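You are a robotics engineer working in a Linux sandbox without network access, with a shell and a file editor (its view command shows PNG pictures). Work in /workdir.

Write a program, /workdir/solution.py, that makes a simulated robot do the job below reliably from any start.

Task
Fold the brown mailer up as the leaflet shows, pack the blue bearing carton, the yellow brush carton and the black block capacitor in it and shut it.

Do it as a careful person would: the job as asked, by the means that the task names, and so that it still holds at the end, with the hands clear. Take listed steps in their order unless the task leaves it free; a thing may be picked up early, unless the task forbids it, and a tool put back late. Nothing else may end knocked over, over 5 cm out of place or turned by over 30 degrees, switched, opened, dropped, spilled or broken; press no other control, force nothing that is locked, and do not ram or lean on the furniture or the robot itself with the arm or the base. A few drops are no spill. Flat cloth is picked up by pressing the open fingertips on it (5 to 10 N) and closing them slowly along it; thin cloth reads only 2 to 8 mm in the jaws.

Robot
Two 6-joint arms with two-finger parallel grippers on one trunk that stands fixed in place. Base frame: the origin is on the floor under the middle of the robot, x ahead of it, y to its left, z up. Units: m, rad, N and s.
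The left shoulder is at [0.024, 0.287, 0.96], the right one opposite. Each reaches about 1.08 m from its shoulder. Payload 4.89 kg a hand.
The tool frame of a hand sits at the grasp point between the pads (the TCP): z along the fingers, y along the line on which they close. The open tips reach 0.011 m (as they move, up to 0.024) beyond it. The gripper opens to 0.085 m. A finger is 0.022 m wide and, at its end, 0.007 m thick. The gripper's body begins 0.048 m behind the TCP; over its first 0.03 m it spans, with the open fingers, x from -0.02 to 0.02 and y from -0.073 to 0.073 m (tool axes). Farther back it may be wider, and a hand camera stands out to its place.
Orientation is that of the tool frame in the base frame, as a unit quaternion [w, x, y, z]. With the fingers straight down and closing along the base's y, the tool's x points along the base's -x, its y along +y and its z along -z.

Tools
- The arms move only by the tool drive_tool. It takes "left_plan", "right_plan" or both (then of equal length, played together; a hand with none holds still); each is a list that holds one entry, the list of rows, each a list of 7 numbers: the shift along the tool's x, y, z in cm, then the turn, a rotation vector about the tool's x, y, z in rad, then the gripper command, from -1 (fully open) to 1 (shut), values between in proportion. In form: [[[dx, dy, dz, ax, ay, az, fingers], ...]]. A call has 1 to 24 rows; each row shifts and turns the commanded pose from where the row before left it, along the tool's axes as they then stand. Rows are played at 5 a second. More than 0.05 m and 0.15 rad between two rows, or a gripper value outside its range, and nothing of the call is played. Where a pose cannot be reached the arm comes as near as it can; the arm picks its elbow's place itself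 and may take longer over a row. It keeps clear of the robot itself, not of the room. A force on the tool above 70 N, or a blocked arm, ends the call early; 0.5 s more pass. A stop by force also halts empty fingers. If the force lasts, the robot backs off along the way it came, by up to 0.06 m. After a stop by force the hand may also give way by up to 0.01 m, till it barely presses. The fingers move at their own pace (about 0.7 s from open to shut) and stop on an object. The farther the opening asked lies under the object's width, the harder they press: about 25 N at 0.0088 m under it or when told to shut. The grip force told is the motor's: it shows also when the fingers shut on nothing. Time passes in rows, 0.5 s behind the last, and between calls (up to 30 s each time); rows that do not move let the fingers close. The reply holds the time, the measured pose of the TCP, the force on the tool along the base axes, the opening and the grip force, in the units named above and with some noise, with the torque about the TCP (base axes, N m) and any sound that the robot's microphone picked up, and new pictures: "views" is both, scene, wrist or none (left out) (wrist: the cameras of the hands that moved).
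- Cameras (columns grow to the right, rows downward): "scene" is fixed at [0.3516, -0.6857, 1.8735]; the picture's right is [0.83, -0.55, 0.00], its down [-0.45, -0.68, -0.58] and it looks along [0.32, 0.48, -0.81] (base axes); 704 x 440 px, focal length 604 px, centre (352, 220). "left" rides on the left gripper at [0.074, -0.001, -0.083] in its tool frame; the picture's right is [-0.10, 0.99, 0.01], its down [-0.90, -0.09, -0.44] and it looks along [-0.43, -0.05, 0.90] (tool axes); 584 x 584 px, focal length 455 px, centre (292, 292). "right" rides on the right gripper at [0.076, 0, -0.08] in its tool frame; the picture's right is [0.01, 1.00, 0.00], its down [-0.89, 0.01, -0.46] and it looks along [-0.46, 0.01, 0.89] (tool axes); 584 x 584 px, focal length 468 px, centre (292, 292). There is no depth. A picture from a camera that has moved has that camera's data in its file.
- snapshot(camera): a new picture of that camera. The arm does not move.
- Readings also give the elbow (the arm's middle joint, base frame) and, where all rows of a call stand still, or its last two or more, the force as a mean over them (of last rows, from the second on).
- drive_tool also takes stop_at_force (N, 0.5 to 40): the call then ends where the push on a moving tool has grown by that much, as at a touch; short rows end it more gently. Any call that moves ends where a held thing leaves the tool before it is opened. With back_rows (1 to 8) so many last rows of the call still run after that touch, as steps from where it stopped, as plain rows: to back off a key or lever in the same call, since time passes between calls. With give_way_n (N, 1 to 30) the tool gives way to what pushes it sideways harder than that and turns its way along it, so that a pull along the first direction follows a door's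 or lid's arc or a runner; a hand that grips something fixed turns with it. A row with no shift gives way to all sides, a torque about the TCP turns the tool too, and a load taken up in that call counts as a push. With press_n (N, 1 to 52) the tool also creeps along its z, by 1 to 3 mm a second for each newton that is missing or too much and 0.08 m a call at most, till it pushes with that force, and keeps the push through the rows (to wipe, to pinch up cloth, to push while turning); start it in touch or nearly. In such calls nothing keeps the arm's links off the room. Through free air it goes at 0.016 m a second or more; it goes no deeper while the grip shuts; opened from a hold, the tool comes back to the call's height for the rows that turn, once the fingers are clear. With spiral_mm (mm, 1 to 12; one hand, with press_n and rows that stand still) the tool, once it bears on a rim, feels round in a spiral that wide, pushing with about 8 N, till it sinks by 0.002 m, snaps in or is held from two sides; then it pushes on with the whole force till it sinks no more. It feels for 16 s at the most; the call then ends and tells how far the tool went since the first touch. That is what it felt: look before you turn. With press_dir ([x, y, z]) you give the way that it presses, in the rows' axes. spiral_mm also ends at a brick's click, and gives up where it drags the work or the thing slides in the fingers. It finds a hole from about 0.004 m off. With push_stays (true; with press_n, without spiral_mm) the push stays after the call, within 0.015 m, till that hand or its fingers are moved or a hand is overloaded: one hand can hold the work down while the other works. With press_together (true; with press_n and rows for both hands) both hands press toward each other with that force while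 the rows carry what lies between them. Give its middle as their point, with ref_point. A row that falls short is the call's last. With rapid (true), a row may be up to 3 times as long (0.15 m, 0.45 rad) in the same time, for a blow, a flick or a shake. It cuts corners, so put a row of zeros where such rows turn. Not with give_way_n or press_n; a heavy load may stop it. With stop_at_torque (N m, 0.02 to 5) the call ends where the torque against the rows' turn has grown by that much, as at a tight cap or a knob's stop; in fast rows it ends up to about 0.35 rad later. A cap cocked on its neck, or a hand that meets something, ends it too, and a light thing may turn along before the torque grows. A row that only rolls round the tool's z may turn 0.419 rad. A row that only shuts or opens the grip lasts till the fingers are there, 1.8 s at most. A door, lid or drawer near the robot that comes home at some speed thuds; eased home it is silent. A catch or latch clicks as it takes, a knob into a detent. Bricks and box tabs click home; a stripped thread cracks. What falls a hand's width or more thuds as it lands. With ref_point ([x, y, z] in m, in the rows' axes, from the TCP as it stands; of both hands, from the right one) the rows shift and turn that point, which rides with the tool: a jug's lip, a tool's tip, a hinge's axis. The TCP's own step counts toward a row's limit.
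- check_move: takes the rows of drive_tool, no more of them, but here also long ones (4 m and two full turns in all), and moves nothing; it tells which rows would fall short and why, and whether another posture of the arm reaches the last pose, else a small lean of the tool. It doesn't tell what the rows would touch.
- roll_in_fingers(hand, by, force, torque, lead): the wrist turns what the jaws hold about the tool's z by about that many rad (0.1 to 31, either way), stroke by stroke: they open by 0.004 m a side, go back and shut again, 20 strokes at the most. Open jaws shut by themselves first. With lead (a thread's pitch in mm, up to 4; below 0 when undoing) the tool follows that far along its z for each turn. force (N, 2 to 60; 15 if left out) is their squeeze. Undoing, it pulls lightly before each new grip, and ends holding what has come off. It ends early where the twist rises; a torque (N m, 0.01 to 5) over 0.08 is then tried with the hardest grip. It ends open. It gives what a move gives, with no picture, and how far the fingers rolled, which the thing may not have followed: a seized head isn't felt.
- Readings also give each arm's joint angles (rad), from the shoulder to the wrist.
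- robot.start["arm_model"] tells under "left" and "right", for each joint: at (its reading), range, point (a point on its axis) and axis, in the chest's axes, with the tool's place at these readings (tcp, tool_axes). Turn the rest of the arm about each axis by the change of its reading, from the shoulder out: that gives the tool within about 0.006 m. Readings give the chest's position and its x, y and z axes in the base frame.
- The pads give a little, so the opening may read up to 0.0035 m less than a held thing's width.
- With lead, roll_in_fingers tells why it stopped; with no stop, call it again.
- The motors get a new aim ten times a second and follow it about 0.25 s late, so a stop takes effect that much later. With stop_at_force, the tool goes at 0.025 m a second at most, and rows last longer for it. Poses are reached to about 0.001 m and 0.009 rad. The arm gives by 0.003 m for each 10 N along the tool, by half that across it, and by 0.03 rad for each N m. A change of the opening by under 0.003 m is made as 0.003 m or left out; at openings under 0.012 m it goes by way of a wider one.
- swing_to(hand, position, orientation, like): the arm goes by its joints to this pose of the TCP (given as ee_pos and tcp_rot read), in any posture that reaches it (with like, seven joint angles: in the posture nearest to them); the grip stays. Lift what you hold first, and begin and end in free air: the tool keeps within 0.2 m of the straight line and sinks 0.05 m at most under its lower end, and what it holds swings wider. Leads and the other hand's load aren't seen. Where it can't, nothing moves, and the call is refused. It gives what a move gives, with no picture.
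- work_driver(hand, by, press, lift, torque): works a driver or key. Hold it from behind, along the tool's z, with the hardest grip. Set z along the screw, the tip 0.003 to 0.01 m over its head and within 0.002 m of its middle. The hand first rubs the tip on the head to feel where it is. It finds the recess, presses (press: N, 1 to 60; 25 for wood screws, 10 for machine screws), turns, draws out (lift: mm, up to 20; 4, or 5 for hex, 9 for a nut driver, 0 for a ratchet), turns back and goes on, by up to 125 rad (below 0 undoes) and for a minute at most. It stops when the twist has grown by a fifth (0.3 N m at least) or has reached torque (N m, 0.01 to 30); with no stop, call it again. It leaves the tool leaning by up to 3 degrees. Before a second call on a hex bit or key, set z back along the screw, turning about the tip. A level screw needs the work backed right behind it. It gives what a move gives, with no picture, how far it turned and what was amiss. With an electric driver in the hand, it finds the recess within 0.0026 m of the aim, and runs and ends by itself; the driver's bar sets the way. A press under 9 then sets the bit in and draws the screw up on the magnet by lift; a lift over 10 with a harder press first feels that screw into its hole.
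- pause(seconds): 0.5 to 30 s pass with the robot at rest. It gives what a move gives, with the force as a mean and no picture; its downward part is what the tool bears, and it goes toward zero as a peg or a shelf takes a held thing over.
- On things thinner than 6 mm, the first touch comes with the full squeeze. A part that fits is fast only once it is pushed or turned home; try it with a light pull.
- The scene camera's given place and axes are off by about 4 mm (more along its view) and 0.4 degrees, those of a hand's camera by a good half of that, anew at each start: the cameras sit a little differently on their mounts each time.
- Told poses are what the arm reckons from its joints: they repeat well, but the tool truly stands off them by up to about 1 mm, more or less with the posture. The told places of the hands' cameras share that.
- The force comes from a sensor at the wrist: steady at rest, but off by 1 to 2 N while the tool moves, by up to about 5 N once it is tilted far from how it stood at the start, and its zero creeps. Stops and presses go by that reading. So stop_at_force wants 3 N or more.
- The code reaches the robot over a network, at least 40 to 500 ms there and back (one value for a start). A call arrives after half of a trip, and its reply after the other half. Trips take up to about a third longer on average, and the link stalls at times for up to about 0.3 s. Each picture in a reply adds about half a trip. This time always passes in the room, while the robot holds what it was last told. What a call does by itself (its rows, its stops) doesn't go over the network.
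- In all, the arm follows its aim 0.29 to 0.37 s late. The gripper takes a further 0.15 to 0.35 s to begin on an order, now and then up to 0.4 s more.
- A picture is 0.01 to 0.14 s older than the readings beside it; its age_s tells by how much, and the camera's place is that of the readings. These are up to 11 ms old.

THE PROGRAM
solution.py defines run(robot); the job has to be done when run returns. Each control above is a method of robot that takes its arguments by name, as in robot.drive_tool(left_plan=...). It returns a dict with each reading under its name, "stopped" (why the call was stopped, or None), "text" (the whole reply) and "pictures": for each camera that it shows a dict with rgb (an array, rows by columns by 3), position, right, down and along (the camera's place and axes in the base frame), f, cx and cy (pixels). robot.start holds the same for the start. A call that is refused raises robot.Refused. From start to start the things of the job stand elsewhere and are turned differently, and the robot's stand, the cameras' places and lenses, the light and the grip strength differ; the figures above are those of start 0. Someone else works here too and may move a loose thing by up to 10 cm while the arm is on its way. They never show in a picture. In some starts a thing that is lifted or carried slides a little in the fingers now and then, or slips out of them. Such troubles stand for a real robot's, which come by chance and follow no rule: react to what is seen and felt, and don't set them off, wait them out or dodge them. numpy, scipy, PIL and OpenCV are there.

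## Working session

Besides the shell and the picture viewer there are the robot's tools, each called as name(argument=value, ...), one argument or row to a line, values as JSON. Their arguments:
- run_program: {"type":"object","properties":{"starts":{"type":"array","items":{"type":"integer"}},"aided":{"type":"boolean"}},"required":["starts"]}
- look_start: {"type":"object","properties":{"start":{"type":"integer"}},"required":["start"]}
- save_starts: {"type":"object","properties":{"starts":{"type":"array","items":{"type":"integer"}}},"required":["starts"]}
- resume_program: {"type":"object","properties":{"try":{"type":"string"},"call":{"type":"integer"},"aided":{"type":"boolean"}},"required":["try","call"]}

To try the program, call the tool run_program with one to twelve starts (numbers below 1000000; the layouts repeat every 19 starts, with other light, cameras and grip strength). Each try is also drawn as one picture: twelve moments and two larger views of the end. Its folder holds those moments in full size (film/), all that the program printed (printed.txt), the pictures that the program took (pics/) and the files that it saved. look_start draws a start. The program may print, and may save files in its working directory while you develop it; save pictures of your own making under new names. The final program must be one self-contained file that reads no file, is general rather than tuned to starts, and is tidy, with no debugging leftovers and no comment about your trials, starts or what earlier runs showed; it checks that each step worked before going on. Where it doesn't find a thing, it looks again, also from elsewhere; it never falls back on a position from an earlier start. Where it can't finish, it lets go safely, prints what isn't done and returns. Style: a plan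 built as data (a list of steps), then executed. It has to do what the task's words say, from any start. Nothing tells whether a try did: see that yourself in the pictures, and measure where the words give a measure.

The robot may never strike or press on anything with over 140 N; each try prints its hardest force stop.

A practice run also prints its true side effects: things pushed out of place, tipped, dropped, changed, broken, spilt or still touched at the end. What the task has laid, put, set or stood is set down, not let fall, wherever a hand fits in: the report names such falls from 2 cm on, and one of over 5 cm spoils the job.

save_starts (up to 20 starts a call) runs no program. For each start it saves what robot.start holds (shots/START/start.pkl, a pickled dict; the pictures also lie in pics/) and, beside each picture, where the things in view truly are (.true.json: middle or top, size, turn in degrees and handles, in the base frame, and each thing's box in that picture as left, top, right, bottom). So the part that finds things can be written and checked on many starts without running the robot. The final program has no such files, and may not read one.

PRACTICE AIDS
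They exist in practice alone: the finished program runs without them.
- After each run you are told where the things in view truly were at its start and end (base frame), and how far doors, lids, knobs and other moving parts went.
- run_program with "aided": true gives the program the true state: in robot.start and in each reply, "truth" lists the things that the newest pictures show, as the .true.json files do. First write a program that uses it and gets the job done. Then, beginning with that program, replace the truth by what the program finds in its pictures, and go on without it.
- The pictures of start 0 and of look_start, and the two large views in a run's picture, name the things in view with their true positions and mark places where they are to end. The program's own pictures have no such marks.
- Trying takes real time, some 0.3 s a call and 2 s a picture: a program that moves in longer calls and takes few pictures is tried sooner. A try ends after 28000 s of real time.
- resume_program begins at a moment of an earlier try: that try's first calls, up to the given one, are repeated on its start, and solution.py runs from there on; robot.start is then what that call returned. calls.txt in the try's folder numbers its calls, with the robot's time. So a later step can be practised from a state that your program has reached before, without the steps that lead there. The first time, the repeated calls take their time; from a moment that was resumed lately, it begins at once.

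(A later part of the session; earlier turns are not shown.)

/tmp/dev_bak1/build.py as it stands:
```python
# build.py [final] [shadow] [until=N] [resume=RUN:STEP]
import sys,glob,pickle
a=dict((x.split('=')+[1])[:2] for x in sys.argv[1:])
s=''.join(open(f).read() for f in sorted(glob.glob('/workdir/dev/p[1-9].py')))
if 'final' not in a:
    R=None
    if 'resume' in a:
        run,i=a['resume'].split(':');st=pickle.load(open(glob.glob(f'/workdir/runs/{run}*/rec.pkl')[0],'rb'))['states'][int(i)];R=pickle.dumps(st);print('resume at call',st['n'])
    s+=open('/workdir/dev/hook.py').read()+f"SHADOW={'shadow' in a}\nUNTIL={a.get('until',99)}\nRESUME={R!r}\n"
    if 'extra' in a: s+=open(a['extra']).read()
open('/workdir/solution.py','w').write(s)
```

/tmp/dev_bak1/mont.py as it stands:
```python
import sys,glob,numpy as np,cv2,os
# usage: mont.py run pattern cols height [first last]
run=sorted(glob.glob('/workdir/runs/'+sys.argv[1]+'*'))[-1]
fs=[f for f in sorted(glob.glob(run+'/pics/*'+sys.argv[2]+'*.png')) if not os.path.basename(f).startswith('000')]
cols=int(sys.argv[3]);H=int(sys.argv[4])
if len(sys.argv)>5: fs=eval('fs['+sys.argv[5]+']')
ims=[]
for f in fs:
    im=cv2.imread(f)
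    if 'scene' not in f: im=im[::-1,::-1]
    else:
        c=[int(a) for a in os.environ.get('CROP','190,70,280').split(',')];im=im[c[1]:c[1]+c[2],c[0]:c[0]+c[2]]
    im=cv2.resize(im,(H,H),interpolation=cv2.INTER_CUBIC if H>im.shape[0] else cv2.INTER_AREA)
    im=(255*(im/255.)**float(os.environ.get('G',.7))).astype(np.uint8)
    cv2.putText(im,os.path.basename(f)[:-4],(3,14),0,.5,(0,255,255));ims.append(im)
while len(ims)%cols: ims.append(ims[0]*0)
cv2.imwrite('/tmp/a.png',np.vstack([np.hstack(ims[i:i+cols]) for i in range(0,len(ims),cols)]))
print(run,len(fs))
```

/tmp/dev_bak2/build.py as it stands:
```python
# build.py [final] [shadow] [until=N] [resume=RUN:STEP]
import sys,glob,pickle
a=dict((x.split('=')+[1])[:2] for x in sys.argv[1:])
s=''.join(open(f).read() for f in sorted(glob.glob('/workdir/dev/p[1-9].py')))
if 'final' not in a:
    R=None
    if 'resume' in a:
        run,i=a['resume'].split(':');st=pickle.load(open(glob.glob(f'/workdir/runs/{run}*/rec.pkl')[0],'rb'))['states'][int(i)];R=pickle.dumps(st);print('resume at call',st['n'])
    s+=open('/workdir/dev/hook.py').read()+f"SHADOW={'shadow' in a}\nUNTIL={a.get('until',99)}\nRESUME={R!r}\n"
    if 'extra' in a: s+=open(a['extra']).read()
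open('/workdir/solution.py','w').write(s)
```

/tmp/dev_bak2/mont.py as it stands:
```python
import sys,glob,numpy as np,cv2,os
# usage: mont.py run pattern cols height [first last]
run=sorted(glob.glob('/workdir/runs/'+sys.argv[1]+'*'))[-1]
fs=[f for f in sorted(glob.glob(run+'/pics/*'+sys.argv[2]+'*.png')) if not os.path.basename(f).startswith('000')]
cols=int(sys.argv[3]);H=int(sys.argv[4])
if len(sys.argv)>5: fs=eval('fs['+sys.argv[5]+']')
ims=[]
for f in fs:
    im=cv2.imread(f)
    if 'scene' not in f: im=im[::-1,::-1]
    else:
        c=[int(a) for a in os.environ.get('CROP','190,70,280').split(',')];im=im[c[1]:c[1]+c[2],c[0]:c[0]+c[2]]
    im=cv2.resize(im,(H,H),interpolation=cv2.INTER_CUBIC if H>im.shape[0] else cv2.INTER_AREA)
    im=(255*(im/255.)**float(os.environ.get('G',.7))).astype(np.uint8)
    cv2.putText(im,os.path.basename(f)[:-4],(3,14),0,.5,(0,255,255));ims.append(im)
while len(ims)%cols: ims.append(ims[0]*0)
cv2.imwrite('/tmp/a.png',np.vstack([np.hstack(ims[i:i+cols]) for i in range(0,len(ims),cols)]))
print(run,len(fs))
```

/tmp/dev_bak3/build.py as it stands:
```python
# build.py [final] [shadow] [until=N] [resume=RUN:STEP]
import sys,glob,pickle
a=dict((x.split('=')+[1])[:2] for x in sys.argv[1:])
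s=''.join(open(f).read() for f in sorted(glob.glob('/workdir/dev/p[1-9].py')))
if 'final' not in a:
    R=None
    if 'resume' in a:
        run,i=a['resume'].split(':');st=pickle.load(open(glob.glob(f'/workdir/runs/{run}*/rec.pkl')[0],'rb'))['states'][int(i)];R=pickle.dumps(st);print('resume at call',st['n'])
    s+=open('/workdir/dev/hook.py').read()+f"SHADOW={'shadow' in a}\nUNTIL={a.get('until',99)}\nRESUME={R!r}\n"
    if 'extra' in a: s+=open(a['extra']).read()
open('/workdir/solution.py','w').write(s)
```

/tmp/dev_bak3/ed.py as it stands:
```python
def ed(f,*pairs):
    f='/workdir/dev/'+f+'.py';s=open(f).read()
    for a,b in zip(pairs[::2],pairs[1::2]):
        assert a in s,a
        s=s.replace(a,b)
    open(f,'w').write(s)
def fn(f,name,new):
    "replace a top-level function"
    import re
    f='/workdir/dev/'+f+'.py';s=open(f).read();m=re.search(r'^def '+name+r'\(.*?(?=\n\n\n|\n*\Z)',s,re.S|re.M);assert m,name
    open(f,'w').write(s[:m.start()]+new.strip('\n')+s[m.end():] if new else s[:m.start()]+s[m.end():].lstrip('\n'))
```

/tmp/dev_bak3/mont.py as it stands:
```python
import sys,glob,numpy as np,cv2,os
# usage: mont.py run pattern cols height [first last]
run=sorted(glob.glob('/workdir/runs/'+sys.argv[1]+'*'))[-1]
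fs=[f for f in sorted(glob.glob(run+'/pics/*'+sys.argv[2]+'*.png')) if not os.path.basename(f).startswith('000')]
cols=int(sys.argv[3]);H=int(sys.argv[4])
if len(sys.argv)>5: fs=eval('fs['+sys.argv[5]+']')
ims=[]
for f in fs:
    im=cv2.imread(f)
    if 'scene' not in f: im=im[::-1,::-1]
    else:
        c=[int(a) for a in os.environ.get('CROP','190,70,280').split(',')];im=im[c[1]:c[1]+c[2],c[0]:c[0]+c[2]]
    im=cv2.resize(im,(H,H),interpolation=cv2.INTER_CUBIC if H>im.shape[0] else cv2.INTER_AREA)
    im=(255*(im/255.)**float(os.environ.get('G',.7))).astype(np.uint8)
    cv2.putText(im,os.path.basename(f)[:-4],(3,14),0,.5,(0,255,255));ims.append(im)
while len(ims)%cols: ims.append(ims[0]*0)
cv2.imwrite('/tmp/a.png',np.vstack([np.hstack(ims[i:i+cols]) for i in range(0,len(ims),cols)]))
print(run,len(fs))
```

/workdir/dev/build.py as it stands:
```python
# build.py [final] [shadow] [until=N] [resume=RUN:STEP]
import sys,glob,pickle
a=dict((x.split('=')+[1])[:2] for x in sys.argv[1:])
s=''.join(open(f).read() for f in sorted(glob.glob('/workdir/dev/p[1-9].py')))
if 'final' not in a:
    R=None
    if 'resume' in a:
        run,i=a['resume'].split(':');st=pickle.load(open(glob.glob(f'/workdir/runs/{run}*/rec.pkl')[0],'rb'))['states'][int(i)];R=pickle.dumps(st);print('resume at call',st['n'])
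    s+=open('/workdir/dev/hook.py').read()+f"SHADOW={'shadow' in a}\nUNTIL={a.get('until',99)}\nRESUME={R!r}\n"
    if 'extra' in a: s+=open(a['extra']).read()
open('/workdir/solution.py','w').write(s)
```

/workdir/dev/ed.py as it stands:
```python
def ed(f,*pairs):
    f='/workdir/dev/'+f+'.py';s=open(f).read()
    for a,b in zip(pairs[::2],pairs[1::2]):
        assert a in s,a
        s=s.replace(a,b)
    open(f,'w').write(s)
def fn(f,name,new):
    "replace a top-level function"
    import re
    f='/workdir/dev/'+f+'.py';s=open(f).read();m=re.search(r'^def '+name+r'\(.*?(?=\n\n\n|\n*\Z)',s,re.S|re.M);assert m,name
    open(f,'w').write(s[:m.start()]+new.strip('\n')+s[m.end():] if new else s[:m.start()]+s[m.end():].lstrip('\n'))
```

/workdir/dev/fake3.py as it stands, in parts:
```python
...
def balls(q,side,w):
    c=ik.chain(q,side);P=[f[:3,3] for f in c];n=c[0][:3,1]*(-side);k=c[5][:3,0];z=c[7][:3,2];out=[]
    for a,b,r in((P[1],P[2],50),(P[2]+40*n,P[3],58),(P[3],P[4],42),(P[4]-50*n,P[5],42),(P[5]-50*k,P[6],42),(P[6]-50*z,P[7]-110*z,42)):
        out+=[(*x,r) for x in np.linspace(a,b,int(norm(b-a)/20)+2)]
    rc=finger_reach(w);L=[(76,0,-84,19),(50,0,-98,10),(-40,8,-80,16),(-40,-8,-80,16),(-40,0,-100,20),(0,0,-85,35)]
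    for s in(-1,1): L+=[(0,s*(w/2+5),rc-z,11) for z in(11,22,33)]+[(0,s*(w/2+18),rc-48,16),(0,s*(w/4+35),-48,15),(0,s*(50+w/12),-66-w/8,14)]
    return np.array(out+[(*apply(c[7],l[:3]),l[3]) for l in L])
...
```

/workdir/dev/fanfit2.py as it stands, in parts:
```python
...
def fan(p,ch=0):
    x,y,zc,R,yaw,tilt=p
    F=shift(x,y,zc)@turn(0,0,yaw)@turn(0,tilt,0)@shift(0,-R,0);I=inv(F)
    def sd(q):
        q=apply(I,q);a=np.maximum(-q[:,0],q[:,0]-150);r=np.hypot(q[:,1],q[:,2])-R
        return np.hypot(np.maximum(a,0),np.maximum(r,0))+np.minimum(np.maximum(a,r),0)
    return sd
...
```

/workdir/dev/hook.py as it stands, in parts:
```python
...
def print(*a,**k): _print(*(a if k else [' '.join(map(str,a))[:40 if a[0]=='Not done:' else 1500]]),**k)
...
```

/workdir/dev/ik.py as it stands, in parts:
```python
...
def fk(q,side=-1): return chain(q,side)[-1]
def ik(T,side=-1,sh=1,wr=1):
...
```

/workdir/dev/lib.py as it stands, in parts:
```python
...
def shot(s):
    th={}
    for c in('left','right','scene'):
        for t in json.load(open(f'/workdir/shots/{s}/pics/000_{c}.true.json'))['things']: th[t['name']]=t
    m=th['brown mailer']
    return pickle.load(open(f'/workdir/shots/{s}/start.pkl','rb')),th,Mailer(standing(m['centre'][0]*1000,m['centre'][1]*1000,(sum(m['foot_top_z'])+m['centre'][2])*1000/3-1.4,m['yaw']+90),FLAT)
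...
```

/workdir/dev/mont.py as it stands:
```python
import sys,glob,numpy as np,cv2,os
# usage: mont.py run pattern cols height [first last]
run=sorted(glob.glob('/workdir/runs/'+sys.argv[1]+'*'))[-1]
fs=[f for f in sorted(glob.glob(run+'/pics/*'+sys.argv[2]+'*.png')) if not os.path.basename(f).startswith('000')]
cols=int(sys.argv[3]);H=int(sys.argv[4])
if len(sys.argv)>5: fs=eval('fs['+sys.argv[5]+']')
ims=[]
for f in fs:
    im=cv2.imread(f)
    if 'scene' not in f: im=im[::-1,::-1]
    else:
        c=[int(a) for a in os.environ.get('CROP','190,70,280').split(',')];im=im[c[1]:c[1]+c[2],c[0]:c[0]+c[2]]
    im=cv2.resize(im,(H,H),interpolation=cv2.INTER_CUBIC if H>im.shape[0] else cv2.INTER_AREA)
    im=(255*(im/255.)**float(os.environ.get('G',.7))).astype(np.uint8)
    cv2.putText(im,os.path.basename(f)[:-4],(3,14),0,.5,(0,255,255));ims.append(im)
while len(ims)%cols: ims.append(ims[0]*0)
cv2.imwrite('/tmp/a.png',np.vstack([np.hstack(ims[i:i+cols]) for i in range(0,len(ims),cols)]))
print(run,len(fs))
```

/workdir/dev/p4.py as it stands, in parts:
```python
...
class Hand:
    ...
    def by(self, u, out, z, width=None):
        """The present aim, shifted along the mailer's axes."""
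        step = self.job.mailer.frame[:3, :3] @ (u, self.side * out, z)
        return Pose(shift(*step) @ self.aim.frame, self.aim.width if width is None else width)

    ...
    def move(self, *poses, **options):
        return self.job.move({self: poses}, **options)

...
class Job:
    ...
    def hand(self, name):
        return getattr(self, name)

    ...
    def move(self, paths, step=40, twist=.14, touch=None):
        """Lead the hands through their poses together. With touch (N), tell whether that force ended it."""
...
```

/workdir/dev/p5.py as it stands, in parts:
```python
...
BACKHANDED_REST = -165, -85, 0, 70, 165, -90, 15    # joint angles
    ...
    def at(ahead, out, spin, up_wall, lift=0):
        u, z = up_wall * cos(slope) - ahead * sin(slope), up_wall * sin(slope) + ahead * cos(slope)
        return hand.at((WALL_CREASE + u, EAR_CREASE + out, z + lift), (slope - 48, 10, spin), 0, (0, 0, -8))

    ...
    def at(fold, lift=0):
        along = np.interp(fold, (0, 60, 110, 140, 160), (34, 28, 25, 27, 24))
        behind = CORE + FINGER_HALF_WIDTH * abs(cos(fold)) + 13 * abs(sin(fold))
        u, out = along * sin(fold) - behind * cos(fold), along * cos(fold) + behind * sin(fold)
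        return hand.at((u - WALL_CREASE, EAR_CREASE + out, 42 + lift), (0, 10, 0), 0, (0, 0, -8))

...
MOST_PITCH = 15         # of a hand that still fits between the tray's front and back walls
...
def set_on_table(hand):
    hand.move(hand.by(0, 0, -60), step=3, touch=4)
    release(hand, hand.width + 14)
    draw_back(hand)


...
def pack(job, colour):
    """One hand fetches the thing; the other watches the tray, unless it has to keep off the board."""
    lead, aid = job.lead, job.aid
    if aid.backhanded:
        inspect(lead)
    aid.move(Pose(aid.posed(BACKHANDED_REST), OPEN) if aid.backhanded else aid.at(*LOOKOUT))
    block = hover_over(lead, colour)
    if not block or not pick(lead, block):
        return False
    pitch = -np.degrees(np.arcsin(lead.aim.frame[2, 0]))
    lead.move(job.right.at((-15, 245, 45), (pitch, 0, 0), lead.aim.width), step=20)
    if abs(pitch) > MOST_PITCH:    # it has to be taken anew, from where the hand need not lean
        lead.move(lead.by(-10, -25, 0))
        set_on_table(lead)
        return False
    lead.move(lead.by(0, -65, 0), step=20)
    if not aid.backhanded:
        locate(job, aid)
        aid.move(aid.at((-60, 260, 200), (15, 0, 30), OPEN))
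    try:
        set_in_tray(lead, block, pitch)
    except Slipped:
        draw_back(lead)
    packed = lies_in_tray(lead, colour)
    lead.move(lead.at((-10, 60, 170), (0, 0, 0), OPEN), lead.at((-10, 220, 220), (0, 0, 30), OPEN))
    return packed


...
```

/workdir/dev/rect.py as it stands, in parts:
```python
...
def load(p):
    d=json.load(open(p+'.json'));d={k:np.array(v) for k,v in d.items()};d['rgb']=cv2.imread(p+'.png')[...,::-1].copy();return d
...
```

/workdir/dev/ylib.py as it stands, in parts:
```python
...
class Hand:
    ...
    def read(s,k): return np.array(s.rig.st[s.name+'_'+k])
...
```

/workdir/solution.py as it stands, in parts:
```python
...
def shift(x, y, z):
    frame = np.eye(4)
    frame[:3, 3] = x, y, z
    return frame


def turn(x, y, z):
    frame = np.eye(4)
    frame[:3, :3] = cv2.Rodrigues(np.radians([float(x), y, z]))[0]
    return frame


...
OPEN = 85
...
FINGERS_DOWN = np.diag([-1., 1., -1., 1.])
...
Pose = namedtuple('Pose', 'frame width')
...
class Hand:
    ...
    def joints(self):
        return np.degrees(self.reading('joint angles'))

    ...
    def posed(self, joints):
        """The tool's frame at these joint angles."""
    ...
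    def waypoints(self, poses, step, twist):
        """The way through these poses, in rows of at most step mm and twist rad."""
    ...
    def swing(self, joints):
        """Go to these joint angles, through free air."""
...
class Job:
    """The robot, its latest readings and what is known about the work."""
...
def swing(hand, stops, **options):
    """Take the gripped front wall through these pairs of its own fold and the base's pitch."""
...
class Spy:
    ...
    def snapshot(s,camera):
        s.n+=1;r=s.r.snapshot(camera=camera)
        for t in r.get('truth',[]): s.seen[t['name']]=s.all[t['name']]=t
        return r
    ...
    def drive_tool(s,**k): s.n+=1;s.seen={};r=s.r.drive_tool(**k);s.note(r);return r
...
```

```bash
cd /workdir && python3 - <<'EOF'
import sys;sys.path.insert(0,'dev')
from ed import *
ed('p5','''    lead.move(job.right.at((-15, 245, 45), (pitch, 0, 0), lead.aim.width), step=20)
    if abs(pitch) > MOST_PITCH:    # it has to be taken anew, from where the hand need not lean
        lead.move(lead.by(-10, -25, 0))
        set_on_table(lead)
        return False
    lead.move(lead.by(0, -65, 0), step=20)
''','''    way = [job.right.at((-15, out, 45), (pitch, 0, 0), lead.aim.width) for out in (245, 220, 180)]
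    if abs(pitch) > MOST_PITCH:    # it has to be taken anew, from where the hand need not lean
        lead.move(*way[:2], step=20)
        set_on_table(lead)
        return False
    lead.move(*way, step=20)
''')
EOF
cat > /tmp/t.py <<'EOF'
src=open('/workdir/dev/fake3.py').read().split('class Fake')[0];exec(src)
exec(open('/workdir/dev/fanfit2.py').read().split('t=np.radians')[0].split('linewidth=220)')[1])
sd=fan([68,-457,1406,235,-37,-5])
stops=((-40,-22,0,150,128,90,0),(-40, -70, 0, 140, 140, 90, 0), (-40, -70, 0, 70, 110, 90, 0), (-40, -35, 0, 30, 70, 60, 0),(-40, -35, 0, 30, 70, -60, 0), (-150, -35, 0, 30, 105, -90, 0), BACKHANDED_REST)
L=[balls(np.delete(np.degrees(shot(3011+19*k)[0]['left_joint angles']),2),1,85) for k in range(10)]
for a,b in zip(stops,stops[1:]):
    o=[]
    for q in np.linspace(a,b,11)[1:]:
        B=balls(np.delete(q,2),-1,85);o.append(((sd(B[:,:3])-B[:,3]).min(),min(kin.gap(B,l) for l in L),kin.gap(B[:22],B[-18:]),(B[:,0]-B[:,3]).min(),-(B[:,2]+B[:,3]).max()))
    print(b,'fan,left,self,xmin,-zmax',np.min(o,0),ik.fk(np.delete(b,2))[:3,3])
EOF
python3 /tmp/t.py; python3 dev/build.py until=9
```

```text
(-40, -70, 0, 140, 140, 90, 0) fan,left,self,xmin,-zmax [    9.   246.   115.  -299. -1397.] [ 323. -466. 1251.]
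(-40, -70, 0, 70, 110, 90, 0) fan,left,self,xmin,-zmax [   50.   246.   253.  -316. -1700.] [ -12. -185. 1674.]
(-40, -35, 0, 30, 70, 60, 0) fan,left,self,xmin,-zmax [  226.   248.   343.  -311. -1848.] [ 186. -193. 1741.]
(-40, -35, 0, 30, 70, -60, 0) fan,left,self,xmin,-zmax [  226.   265.   350.  -223. -1887.] [-124.   67. 1849.]
(-150, -35, 0, 30, 105, -90, 0) fan,left,self,xmin,-zmax [  137.   244.   357.  -190. -1881.] [ 594. -266. 1710.]
(-165, -85, 0, 70, 165, -90, 15) fan,left,self,xmin,-zmax [  155.   350.   193.    46. -1829.] [ 698. -388. 1134.]
```

run_program(
  starts=[3049],
  aided=true,
)

```text
start 3049: the program ran to its end; ended at 34 s after 28 calls; force stops 0; side effects: none; picture: runs/066_start3049/film.png
truly, at the start (base frame, m): brown mailer middle [0.753, 0.157, 0.74], turned -95.0 degrees; blue bearing carton middle [0.787, -0.146, 0.755], turned -163.0 degrees; brown mailer inside top [0.756, 0.157, 0.741], turned -95.0 degrees; yellow brush carton middle [0.866, -0.109, 0.754], turned -5.0 degrees; black block capacitor middle [0.965, -0.091, 0.754], turned -59.0 degrees; brown mailer front wall middle [0.676, 0.163, 0.74], turned to -0.0 degrees (shut 90.0, open 0.0); brown mailer left front ear middle [0.687, 0.276, 0.74], turned to -0.0 degrees (shut 90.0, open 0.0); brown mailer left outer wall middle [0.764, 0.29, 0.74], turned to -0.0 degrees (shut 90.0, open 0.0); brown mailer right front ear middle [0.668, 0.051, 0.74], turned to -0.0 degrees (shut 90.0, open 0.0); brown mailer left wall top middle [0.767, 0.329, 0.74], turned to -0.0 degrees (shut 90.0, open 0.0); brown mailer left inner wall middle [0.77, 0.367, 0.74], turned to -0.0 degrees (shut 90.0, open 0.0); brown mailer back wall middle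 [0.829, 0.15, 0.74], turned to -0.0 degrees (shut 90.0, open 0.0); brown mailer right outer wall middle [0.741, 0.023, 0.74], turned to -0.0 degrees (shut 90.0, open 0.0); brown mailer left back ear middle [0.837, 0.263, 0.74], turned to 0.0 degrees (shut 90.0, open 0.0); brown mailer right wall top middle [0.738, -0.015, 0.74], turned to -0.0 degrees (shut 90.0, open 0.0); brown mailer right back ear middle [0.818, 0.038, 0.74], turned to 0.0 degrees (shut 90.0, open 0.0)
truly, at the end (base frame, m): brown mailer middle [0.753, 0.157, 0.74], turned -95.0 degrees; blue bearing carton middle [0.787, -0.146, 0.755], turned -163.0 degrees; brown mailer inside top [0.756, 0.157, 0.741], turned -95.0 degrees; yellow brush carton middle [0.866, -0.109, 0.754], turned -5.0 degrees; black block capacitor middle [0.965, -0.091, 0.754], turned -59.0 degrees; brown mailer front wall middle [0.676, 0.163, 0.74], turned to -0.0 degrees (shut 90.0, open 0.0); brown mailer left front ear middle [0.687, 0.276, 0.74], turned to -0.0 degrees (shut 90.0, open 0.0); brown mailer left outer wall middle [0.764, 0.29, 0.74], turned to -0.0 degrees (shut 90.0, open 0.0); brown mailer right front ear middle [0.668, 0.051, 0.74], turned to -0.0 degrees (shut 90.0, open 0.0); brown mailer left wall top middle [0.767, 0.329, 0.74], turned to -0.0 degrees (shut 90.0, open 0.0); brown mailer left inner wall middle [0.77, 0.367, 0.74], turned to -0.0 degrees (shut 90.0, open 0.0); brown mailer back wall middle [0.829, 0.15, 0.74], turned to -0.0 degrees (shut 90.0, open 0.0); brown mailer right outer wall middle [0.741, 0.023, 0.74], turned to -0.0 degrees (shut 90.0, open 0.0); brown mailer left back ear middle [0.837, 0.263, 0.74], turned to 0.0 degrees (shut 90.0, open 0.0); brown mailer right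 wall top middle [0.738, -0.015, 0.74], turned to -0.0 degrees (shut 90.0, open 0.0); brown mailer right back ear middle [0.818, 0.038, 0.74], turned to 0.0 degrees (shut 90.0, open 0.0)
truly, parts that move: brown mailer front wall turns from 90 (shut) to 0 (open) degrees: -0 at the start, -0 to -0 on the way, -0 at the end; brown mailer left front ear turns from 90 (shut) to 0 (open) degrees: -0 at the start, -0 to -0 on the way, -0 at the end; brown mailer left outer wall turns from 90 (shut) to 0 (open) degrees: -0 at the start, -0 to -0 on the way, -0 at the end; brown mailer right front ear turns from 90 (shut) to 0 (open) degrees: -0 at the start, -0 to -0 on the way, -0 at the end; brown mailer left wall top turns from 90 (shut) to 0 (open) degrees: -0 at the start, -0 to -0 on the way, -0 at the end; brown mailer left inner wall turns from 90 (shut) to 0 (open) degrees: -0 at the start, -0 to -0 on the way, -0 at the end; brown mailer back wall turns from 90 (shut) to 0 (open) degrees: -0 at the start, -0 to -0 on the way, -0 at the end; brown mailer right outer wall turns from 90 (shut) to 0 (open) degrees: -0 at the start, -0 to -0 on the way, -0 at the end
Stopped at "bring the elbows forward": it found no way there; nothing moved.
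Not done: bring the elbows forward; find
```

```bash
cd /workdir && tail -4 runs/066_start3049/log.txt; tail -3 runs/066_start3049/calls.txt; cat > /tmp/x2.py <<'EOF'

def run(robot):
    robot.start={**robot.start,'arm_model':AM}
    job=Job(robot);h=job.right
    np.set_printoptions(precision=0,suppress=True)
    def sw(q):
        try: h.swing(np.array(q,float));print('swing',q,h.joints,job.state['time']);return True
        except robot.Refused as e: print('refused',q,e)
    def dr(q,n=12):
        way=[Pose(h.posed(x),OPEN) for x in np.linspace(h.joints,q,n+1)[1:]]
        rows=h.rows(h.waypoints(way,30,.1))
        for i in range(0,len(rows),24):
            job.state=robot.drive_tool(right_plan=[rows[i:i+24]])
            print('   ',[l[:150] for l in job.state['text'].split('\n') if l and not l.startswith(('left_','right_','chest','time','left joints allow','right joints allow','stops so far','hardest'))])
        print('drive',q,h.joints);h.aim=Pose(h.frame,OPEN)
    print(h.joints)
    sw((-40,-70,0,140,140,90,0)) or dr((-40,-70,0,140,140,90,0))
    sw((-40,-70,0,70,110,90,0)) or dr((-40,-70,0,70,110,90,0))
    if abs(h.joints[3]-70)>5: return
    for q in((-40,-35,0,30,70,60,0),(-40,-35,0,30,70,-60,0),(-150,-35,0,30,105,-90,0),BACKHANDED_REST):
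        sw(q) or dr(q)
        if abs(h.joints-q).max()>5: return
EOF
python3 dev/build.py final; python3 -c "
import pickle;print('AM=',pickle.load(open('/workdir/shots/3049/start.pkl','rb'))['arm_model'])" >> solution.py; cat /tmp/x2.py >> solution.py
```

```text
    joints [-40.  -31.6   0.  148.  130.4  90.1   0. ] [-39.9 -31.4   0.  147.7 130.1  90.1   0.1]
    . 27 L[ 610.3 213.9 1029.8] F[-0.5 0.5 -0.5] w85.2 g0 R[ 380.7 -514.2 1003. ] F[ 0.5 -0.1 1. ] w85.2 g0
    joints [-40.  -41.2   0.  146.  132.8  90.1   0. ] [-40.  -41.    0.  145.8 132.6  90.1   0.1]
END 28 34.3
25 32.0 s drive_tool
26 33.2 s swing_to
27 34.3 s swing_to
```

resume_program(
  try="066_start3049",
  call=27,
  aided=true,
)

```text
start 3049: the program crashed; ended at 38 s after 1 calls; force stops 0; side effects: none; picture: runs/067_start3049/film.png
truly, at the start (base frame, m): brown mailer middle [0.753, 0.157, 0.74], turned -95.0 degrees; blue bearing carton middle [0.787, -0.146, 0.755], turned -163.0 degrees; brown mailer inside top [0.756, 0.157, 0.741], turned -95.0 degrees; yellow brush carton middle [0.866, -0.109, 0.754], turned -5.0 degrees; black block capacitor middle [0.965, -0.091, 0.754], turned -59.0 degrees; brown mailer front wall middle [0.676, 0.163, 0.74], turned to -0.0 degrees (shut 90.0, open 0.0); brown mailer left front ear middle [0.687, 0.276, 0.74], turned to -0.0 degrees (shut 90.0, open 0.0); brown mailer left outer wall middle [0.764, 0.29, 0.74], turned to -0.0 degrees (shut 90.0, open 0.0); brown mailer right front ear middle [0.668, 0.051, 0.74], turned to -0.0 degrees (shut 90.0, open 0.0); brown mailer left wall top middle [0.767, 0.329, 0.74], turned to -0.0 degrees (shut 90.0, open 0.0); brown mailer left inner wall middle [0.77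, 0.367, 0.74], turned to -0.0 degrees (shut 90.0, open 0.0); brown mailer back wall middle [0.829, 0.15, 0.74], turned to -0.0 degrees (shut 90.0, open 0.0); brown mailer right outer wall middle [0.741, 0.023, 0.74], turned to -0.0 degrees (shut 90.0, open 0.0); brown mailer left back ear middle [0.837, 0.263, 0.74], turned to 0.0 degrees (shut 90.0, open 0.0); brown mailer right wall top middle [0.738, -0.015, 0.74], turned to -0.0 degrees (shut 90.0, open 0.0); brown mailer right back ear middle [0.818, 0.038, 0.74], turned to 0.0 degrees (shut 90.0, open 0.0)
truly, at the end (base frame, m): brown mailer middle [0.753, 0.157, 0.74], turned -95.0 degrees; blue bearing carton middle [0.787, -0.146, 0.755], turned -163.0 degrees; brown mailer inside top [0.756, 0.157, 0.741], turned -95.0 degrees; yellow brush carton middle [0.866, -0.109, 0.754], turned -5.0 degrees; black block capacitor middle [0.965, -0.091, 0.754], turned -59.0 degrees; brown mailer front wall middle [0.676, 0.163, 0.74], turned to -0.0 degrees (shut 90.0, open 0.0); brown mailer left front ear middle [0.687, 0.276, 0.74], turned to -0.0 degrees (shut 90.0, open 0.0); brown mailer left outer wall middle [0.764, 0.29, 0.74], turned to -0.0 degrees (shut 90.0, open 0.0); brown mailer right front ear middle [0.668, 0.051, 0.74], turned to -0.0 degrees (shut 90.0, open 0.0); brown mailer left wall top middle [0.767, 0.329, 0.74], turned to -0.0 degrees (shut 90.0, open 0.0); brown mailer left inner wall middle [0.77, 0.367, 0.74], turned to -0.0 degrees (shut 90.0, open 0.0); brown mailer back wall middle [0.829, 0.15, 0.74], turned to -0.0 degrees (shut 90.0, open 0.0); brown mailer right outer wall middle [0.741, 0.023, 0.74], turned to -0.0 degrees (shut 90.0, open 0.0); brown mailer left back ear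 middle [0.837, 0.263, 0.74], turned to 0.0 degrees (shut 90.0, open 0.0); brown mailer right wall top middle [0.738, -0.015, 0.74], turned to -0.0 degrees (shut 90.0, open 0.0); brown mailer right back ear middle [0.818, 0.038, 0.74], turned to 0.0 degrees (shut 90.0, open 0.0)
truly, parts that move: brown mailer front wall turns from 90 (shut) to 0 (open) degrees: -0 at the start, -0 to -0 on the way, -0 at the end; brown mailer left front ear turns from 90 (shut) to 0 (open) degrees: -0 at the start, -0 to -0 on the way, -0 at the end; brown mailer left outer wall turns from 90 (shut) to 0 (open) degrees: -0 at the start, -0 to -0 on the way, -0 at the end; brown mailer right front ear turns from 90 (shut) to 0 (open) degrees: -0 at the start, -0 to -0 on the way, -0 at the end; brown mailer left wall top turns from 90 (shut) to 0 (open) degrees: -0 at the start, -0 to -0 on the way, -0 at the end; brown mailer left inner wall turns from 90 (shut) to 0 (open) degrees: -0 at the start, -0 to -0 on the way, -0 at the end; brown mailer back wall turns from 90 (shut) to 0 (open) degrees: -0 at the start, -0 to -0 on the way, -0 at the end; brown mailer right outer wall turns from 90 (shut) to 0 (open) degrees: -0 at the start, -0 to -0 on the way, -0 at the end
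[-40. -41.   0. 146. 133.  90.   0.]
Traceback (most recent call last):
  File "solution.py", line 1649, in run
    sw((-40,-70,0,140,140,90,0)) or dr((-40,-70,0,140,140,90,0))
    ~~^^^^^^^^^^^^^^^^^^^^^^^^^^
  File "solution.py", line 1639, in sw
    try: h.swing(np.array(q,float));print('swing',q,h.joints,job.state['time']);return True
         ~~~~~~~^^^^^^^^^^^^^^^^^^^
  File "solution.py", line 742, in swing
    raise Blocked('something stands in the way of an arm')
<run_path>.Blocked: something stands in the way of an arm
```

View /workdir/runs/067_start3049/film.png

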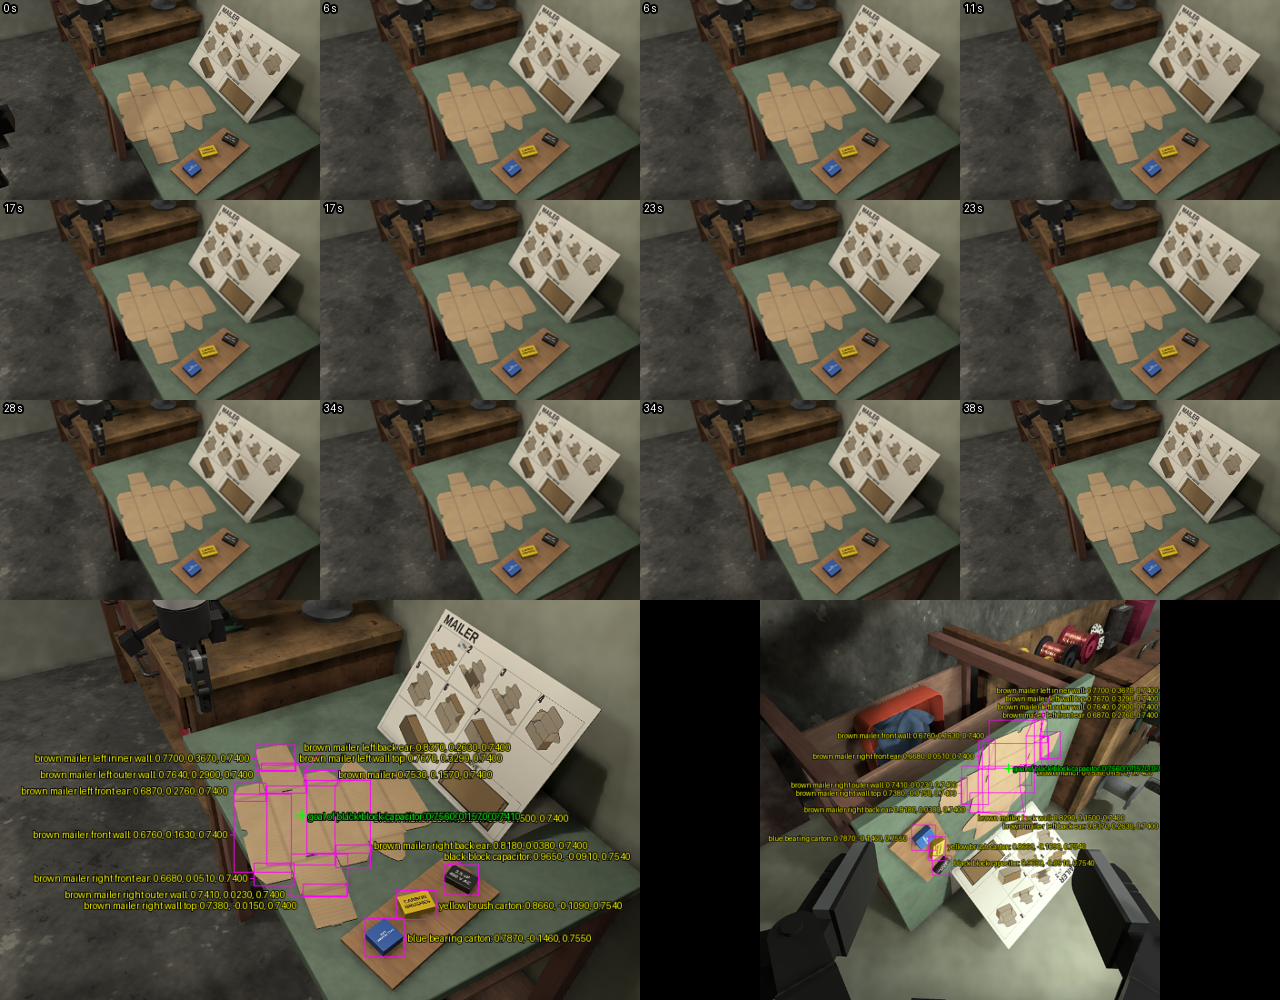

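```bash
cd /workdir; cat > /tmp/x2.py <<'EOF'

def run(robot):
    robot.start={**robot.start,'arm_model':AM}
    job=Job(robot);h=job.right
    np.set_printoptions(precision=0,suppress=True)
    def ck(q,n=20):
        aim=h.aim
        rows=h.rows([Pose(h.posed(x),OPEN) for x in np.linspace(h.joints,q,n+1)[1:]]);h.aim=aim
        print(q,robot.check_move(right_plan=[rows])['text'][:330])
    for q in((-40,-70,0,140,140,90,0),(-10,-70,0,140,140,90,0),(-60,-41,0,140,140,90,0),(-90,-30,0,140,140,90,0),(-90,-10,0,140,140,90,0)): ck(q)
    l=job.left
    l.move(Pose(shift(500,150,1250)@turn(0,0,20)@turn(0,115,0)@FINGERS_DOWN,OPEN));robot.snapshot(camera='left')
EOF
python3 dev/build.py final; python3 -c "
import pickle;print('AM=',pickle.load(open('/workdir/shots/3049/start.pkl','rb'))['arm_model'])" >> solution.py; cat /tmp/x2.py >> solution.py
```

```text
(no output)
```

resume_program(
  try="066_start3049",
  call=27,
  aided=true,
)

```text
start 3049: the program ran to its end; ended at 39 s after 7 calls; force stops 0; side effects: none; picture: runs/068_start3049/film.png
truly, at the start (base frame, m): brown mailer middle [0.753, 0.157, 0.74], turned -95.0 degrees; blue bearing carton middle [0.787, -0.146, 0.755], turned -163.0 degrees; brown mailer inside top [0.756, 0.157, 0.741], turned -95.0 degrees; yellow brush carton middle [0.866, -0.109, 0.754], turned -5.0 degrees; black block capacitor middle [0.965, -0.091, 0.754], turned -59.0 degrees; brown mailer front wall middle [0.676, 0.163, 0.74], turned to -0.0 degrees (shut 90.0, open 0.0); brown mailer left front ear middle [0.687, 0.276, 0.74], turned to -0.0 degrees (shut 90.0, open 0.0); brown mailer left outer wall middle [0.764, 0.29, 0.74], turned to -0.0 degrees (shut 90.0, open 0.0); brown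 mailer right front ear middle [0.668, 0.051, 0.74], turned to -0.0 degrees (shut 90.0, open 0.0); brown mailer left wall top middle [0.767, 0.329, 0.74], turned to -0.0 degrees (shut 90.0, open 0.0); brown mailer left inner wall middle [0.77, 0.367, 0.74], turned to -0.0 degrees (shut 90.0, open 0.0); brown mailer back wall middle [0.829, 0.15, 0.74], turned to -0.0 degrees (shut 90.0, open 0.0); brown mailer right outer wall middle [0.741, 0.023, 0.74], turned to -0.0 degrees (shut 90.0, open 0.0); brown mailer left back ear middle [0.837, 0.263, 0.74], turned to 0.0 degrees (shut 90.0, open 0.0); brown mailer right wall top middle [0.738, -0.015, 0.74], turned to -0.0 degrees (shut 90.0, open 0.0); brown mailer right back ear middle [0.818, 0.038, 0.74], turned to 0.0 degrees (shut 90.0, open 0.0)
truly, at the end (base frame, m): brown mailer middle [0.753, 0.157, 0.74], turned -95.0 degrees; blue bearing carton middle [0.787, -0.146, 0.755], turned -163.0 degrees; brown mailer inside top [0.756, 0.157, 0.741], turned -95.0 degrees; yellow brush carton middle [0.866, -0.109, 0.754], turned -5.0 degrees; black block capacitor middle [0.965, -0.091, 0.754], turned -59.0 degrees
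truly, parts that move: brown mailer front wall turns from 90 (shut) to 0 (open) degrees: -0 at the start, -0 to -0 on the way, -0 at the end; brown mailer left front ear turns from 90 (shut) to 0 (open) degrees: -0 at the start, -0 to -0 on the way, -0 at the end; brown mailer left outer wall turns from 90 (shut) to 0 (open) degrees: -0 at the start, -0 to -0 on the way, -0 at the end; brown mailer right front ear turns from 90 (shut) to 0 (open) degrees: -0 at the start, -0 to -0 on the way, -0 at the end; brown mailer left wall top turns from 90 (shut) to 0 (open) degrees: -0 at the start, -0 to -0 on the way, -0 at the end; brown mailer left inner wall turns from 90 (shut) to 0 (open) degrees: -0 at the start, -0 to -0 on the way, -0 at the end; brown mailer back wall turns from 90 (shut) to 0 (open) degrees: -0 at the start, -0 to -0 on the way, -0 at the end; brown mailer right outer wall turns from 90 (shut) to 0 (open) degrees: -0 at the start, -0 to -0 on the way, -0 at the end
(-40, -70, 0, 140, 140, 90, 0) right hand would fall short: row 7, 8, 9, 10, 11, 12, 13, 14, 15, 16, 17, 18, 19, 20 (row 7: the arm would meet the robot's body; short by 0.006 m and 0.017 rad; no clear posture reaches the last pose from here; it does with the tool turned by [-0.07, 0.052, -0.244] rad about the base axes)
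(-10, -70, 0, 140, 140, 90, 0) every row is in reach
(-60, -41, 0, 140, 140, 90, 0) every row is in reach
(-90, -30, 0, 140, 140, 90, 0) every row is in reach
(-90, -10, 0, 140, 140, 90, 0) every row is in reach
```

```bash
cd /workdir && ls runs/068_start3049/pics; python3 dev/mont.py 068 left 1 584; cat runs/068_start3049/pics/*left.json | tail -1 | cut -c1-400
```

```text
042_left.json
042_left.png
/workdir/runs/068_start3049 1
{"position": [0.6078, 0.1897, 1.2882], "right": [-0.3825, 0.9227, -0.0482], "down": [-0.0419, -0.0694, -0.9968], "along": [-0.9231, -0.3791, 0.0653], "f": 456.0, "cx": 292.0, "cy": 292.0, "age_s": 0.083}
```

View /tmp/a.png

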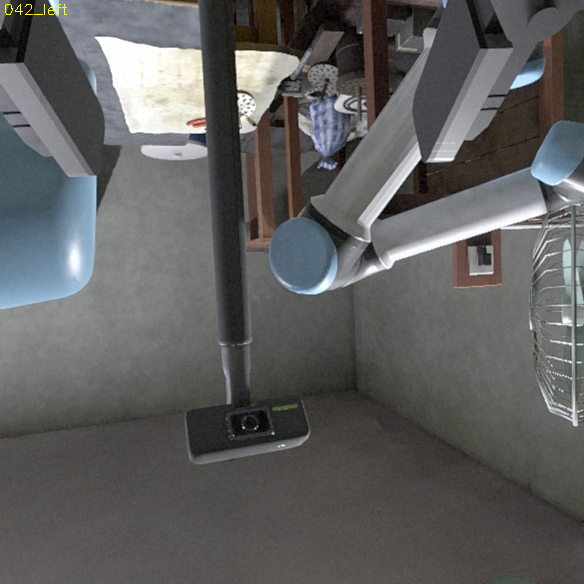

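```bash
cd /workdir; cat > /tmp/t.py <<'EOF'
src=open('/workdir/dev/fake3.py').read().split('class Fake')[0];exec(src)
exec(open('/workdir/dev/fanfit2.py').read().split('t=np.radians')[0].split('linewidth=220)')[1])
sd=fan([68,-457,1406,235,-37,-5])
MAST=np.array([(-100,0,z,32) for z in range(900,1560,20)]+[(x,y,1545,45) for x in(-80,-40) for y in(-60,0,60)],float)
L=[balls(np.delete(np.degrees(shot(3011+19*k)[0]['left_joint angles']),2),1,85) for k in range(10)]
stops=((-40,-22,0,150,128,90,0),(-15, -75, 0, 135, 140, 90, 0), (-15, -70, 0, 70, 110, 90, 0), (-15, -28, 0, 28, 90, 60, 0),(-15, -28, 0, 28, 90, -60, 0), (-150, -28, 0, 28, 105, -90, 0), BACKHANDED_REST)
for a,b in zip(stops,stops[1:]):
    o=[]
    for q in np.linspace(a,b,21)[1:]:
        B=balls(np.delete(q,2),-1,85);o.append(((sd(B[:,:3])-B[:,3]).min(),kin.gap(B,MAST),min(kin.gap(B,l) for l in L),kin.gap(B[:22],B[-18:]),(B[:,0]-B[:,3]).min(),-(B[:,2]+B[:,3]).max()))
    print(b,'fan,mast,left,self,xmin,-zmax',np.min(o,0),ik.fk(np.delete(b,2))[:3,3])
EOF
python3 /tmp/t.py; python3 - <<'EOF'
import sys;sys.path.insert(0,'dev')
from ed import *
fn('p5','turn_shoulder_round','''
def turn_shoulder_round(hand):
    """Raise the forearm behind the shoulder, and bring the elbow forward between the shoulder and the mast."""
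    stops = (hand.joints, (-15, -75, 0, 135, 140, 90, 0), (-15, -70, 0, 70, 110, 90, 0), (-15, -28, 0, 28, 90, 60, 0),
             (-15, -28, 0, 28, 90, -60, 0), (-150, -28, 0, 28, 105, -90, 0), BACKHANDED_REST)
    for start, end in zip(stops, stops[1:]):
        for joints in np.linspace(start, end, 6)[1:]:
            hand.swing(joints)
''')
EOF
python3 dev/build.py
```

```text
(-15, -75, 0, 135, 140, 90, 0) fan,mast,left,self,xmin,-zmax [   -0.    29.   279.   112.  -393. -1416.] [ 273. -338. 1322.]
(-15, -70, 0, 70, 110, 90, 0) fan,mast,left,self,xmin,-zmax [   56.    89.   400.   266.  -411. -1700.] [-104. -237. 1674.]
(-15, -28, 0, 28, 90, 60, 0) fan,mast,left,self,xmin,-zmax [  161.    96.   343.   389.  -405. -1887.] [ 136. -176. 1827.]
(-15, -28, 0, 28, 90, -60, 0) fan,mast,left,self,xmin,-zmax [  161.   107.   343.   389.  -314. -1887.] [-269.  -68. 1827.]
(-150, -28, 0, 28, 105, -90, 0) fan,mast,left,self,xmin,-zmax [  102.    88.   274.   357.  -279. -1886.] [ 525. -306. 1761.]
(-165, -85, 0, 70, 165, -90, 15) fan,mast,left,self,xmin,-zmax [  115.   300.   351.   193.    46. -1870.] [ 698. -388. 1134.]
```

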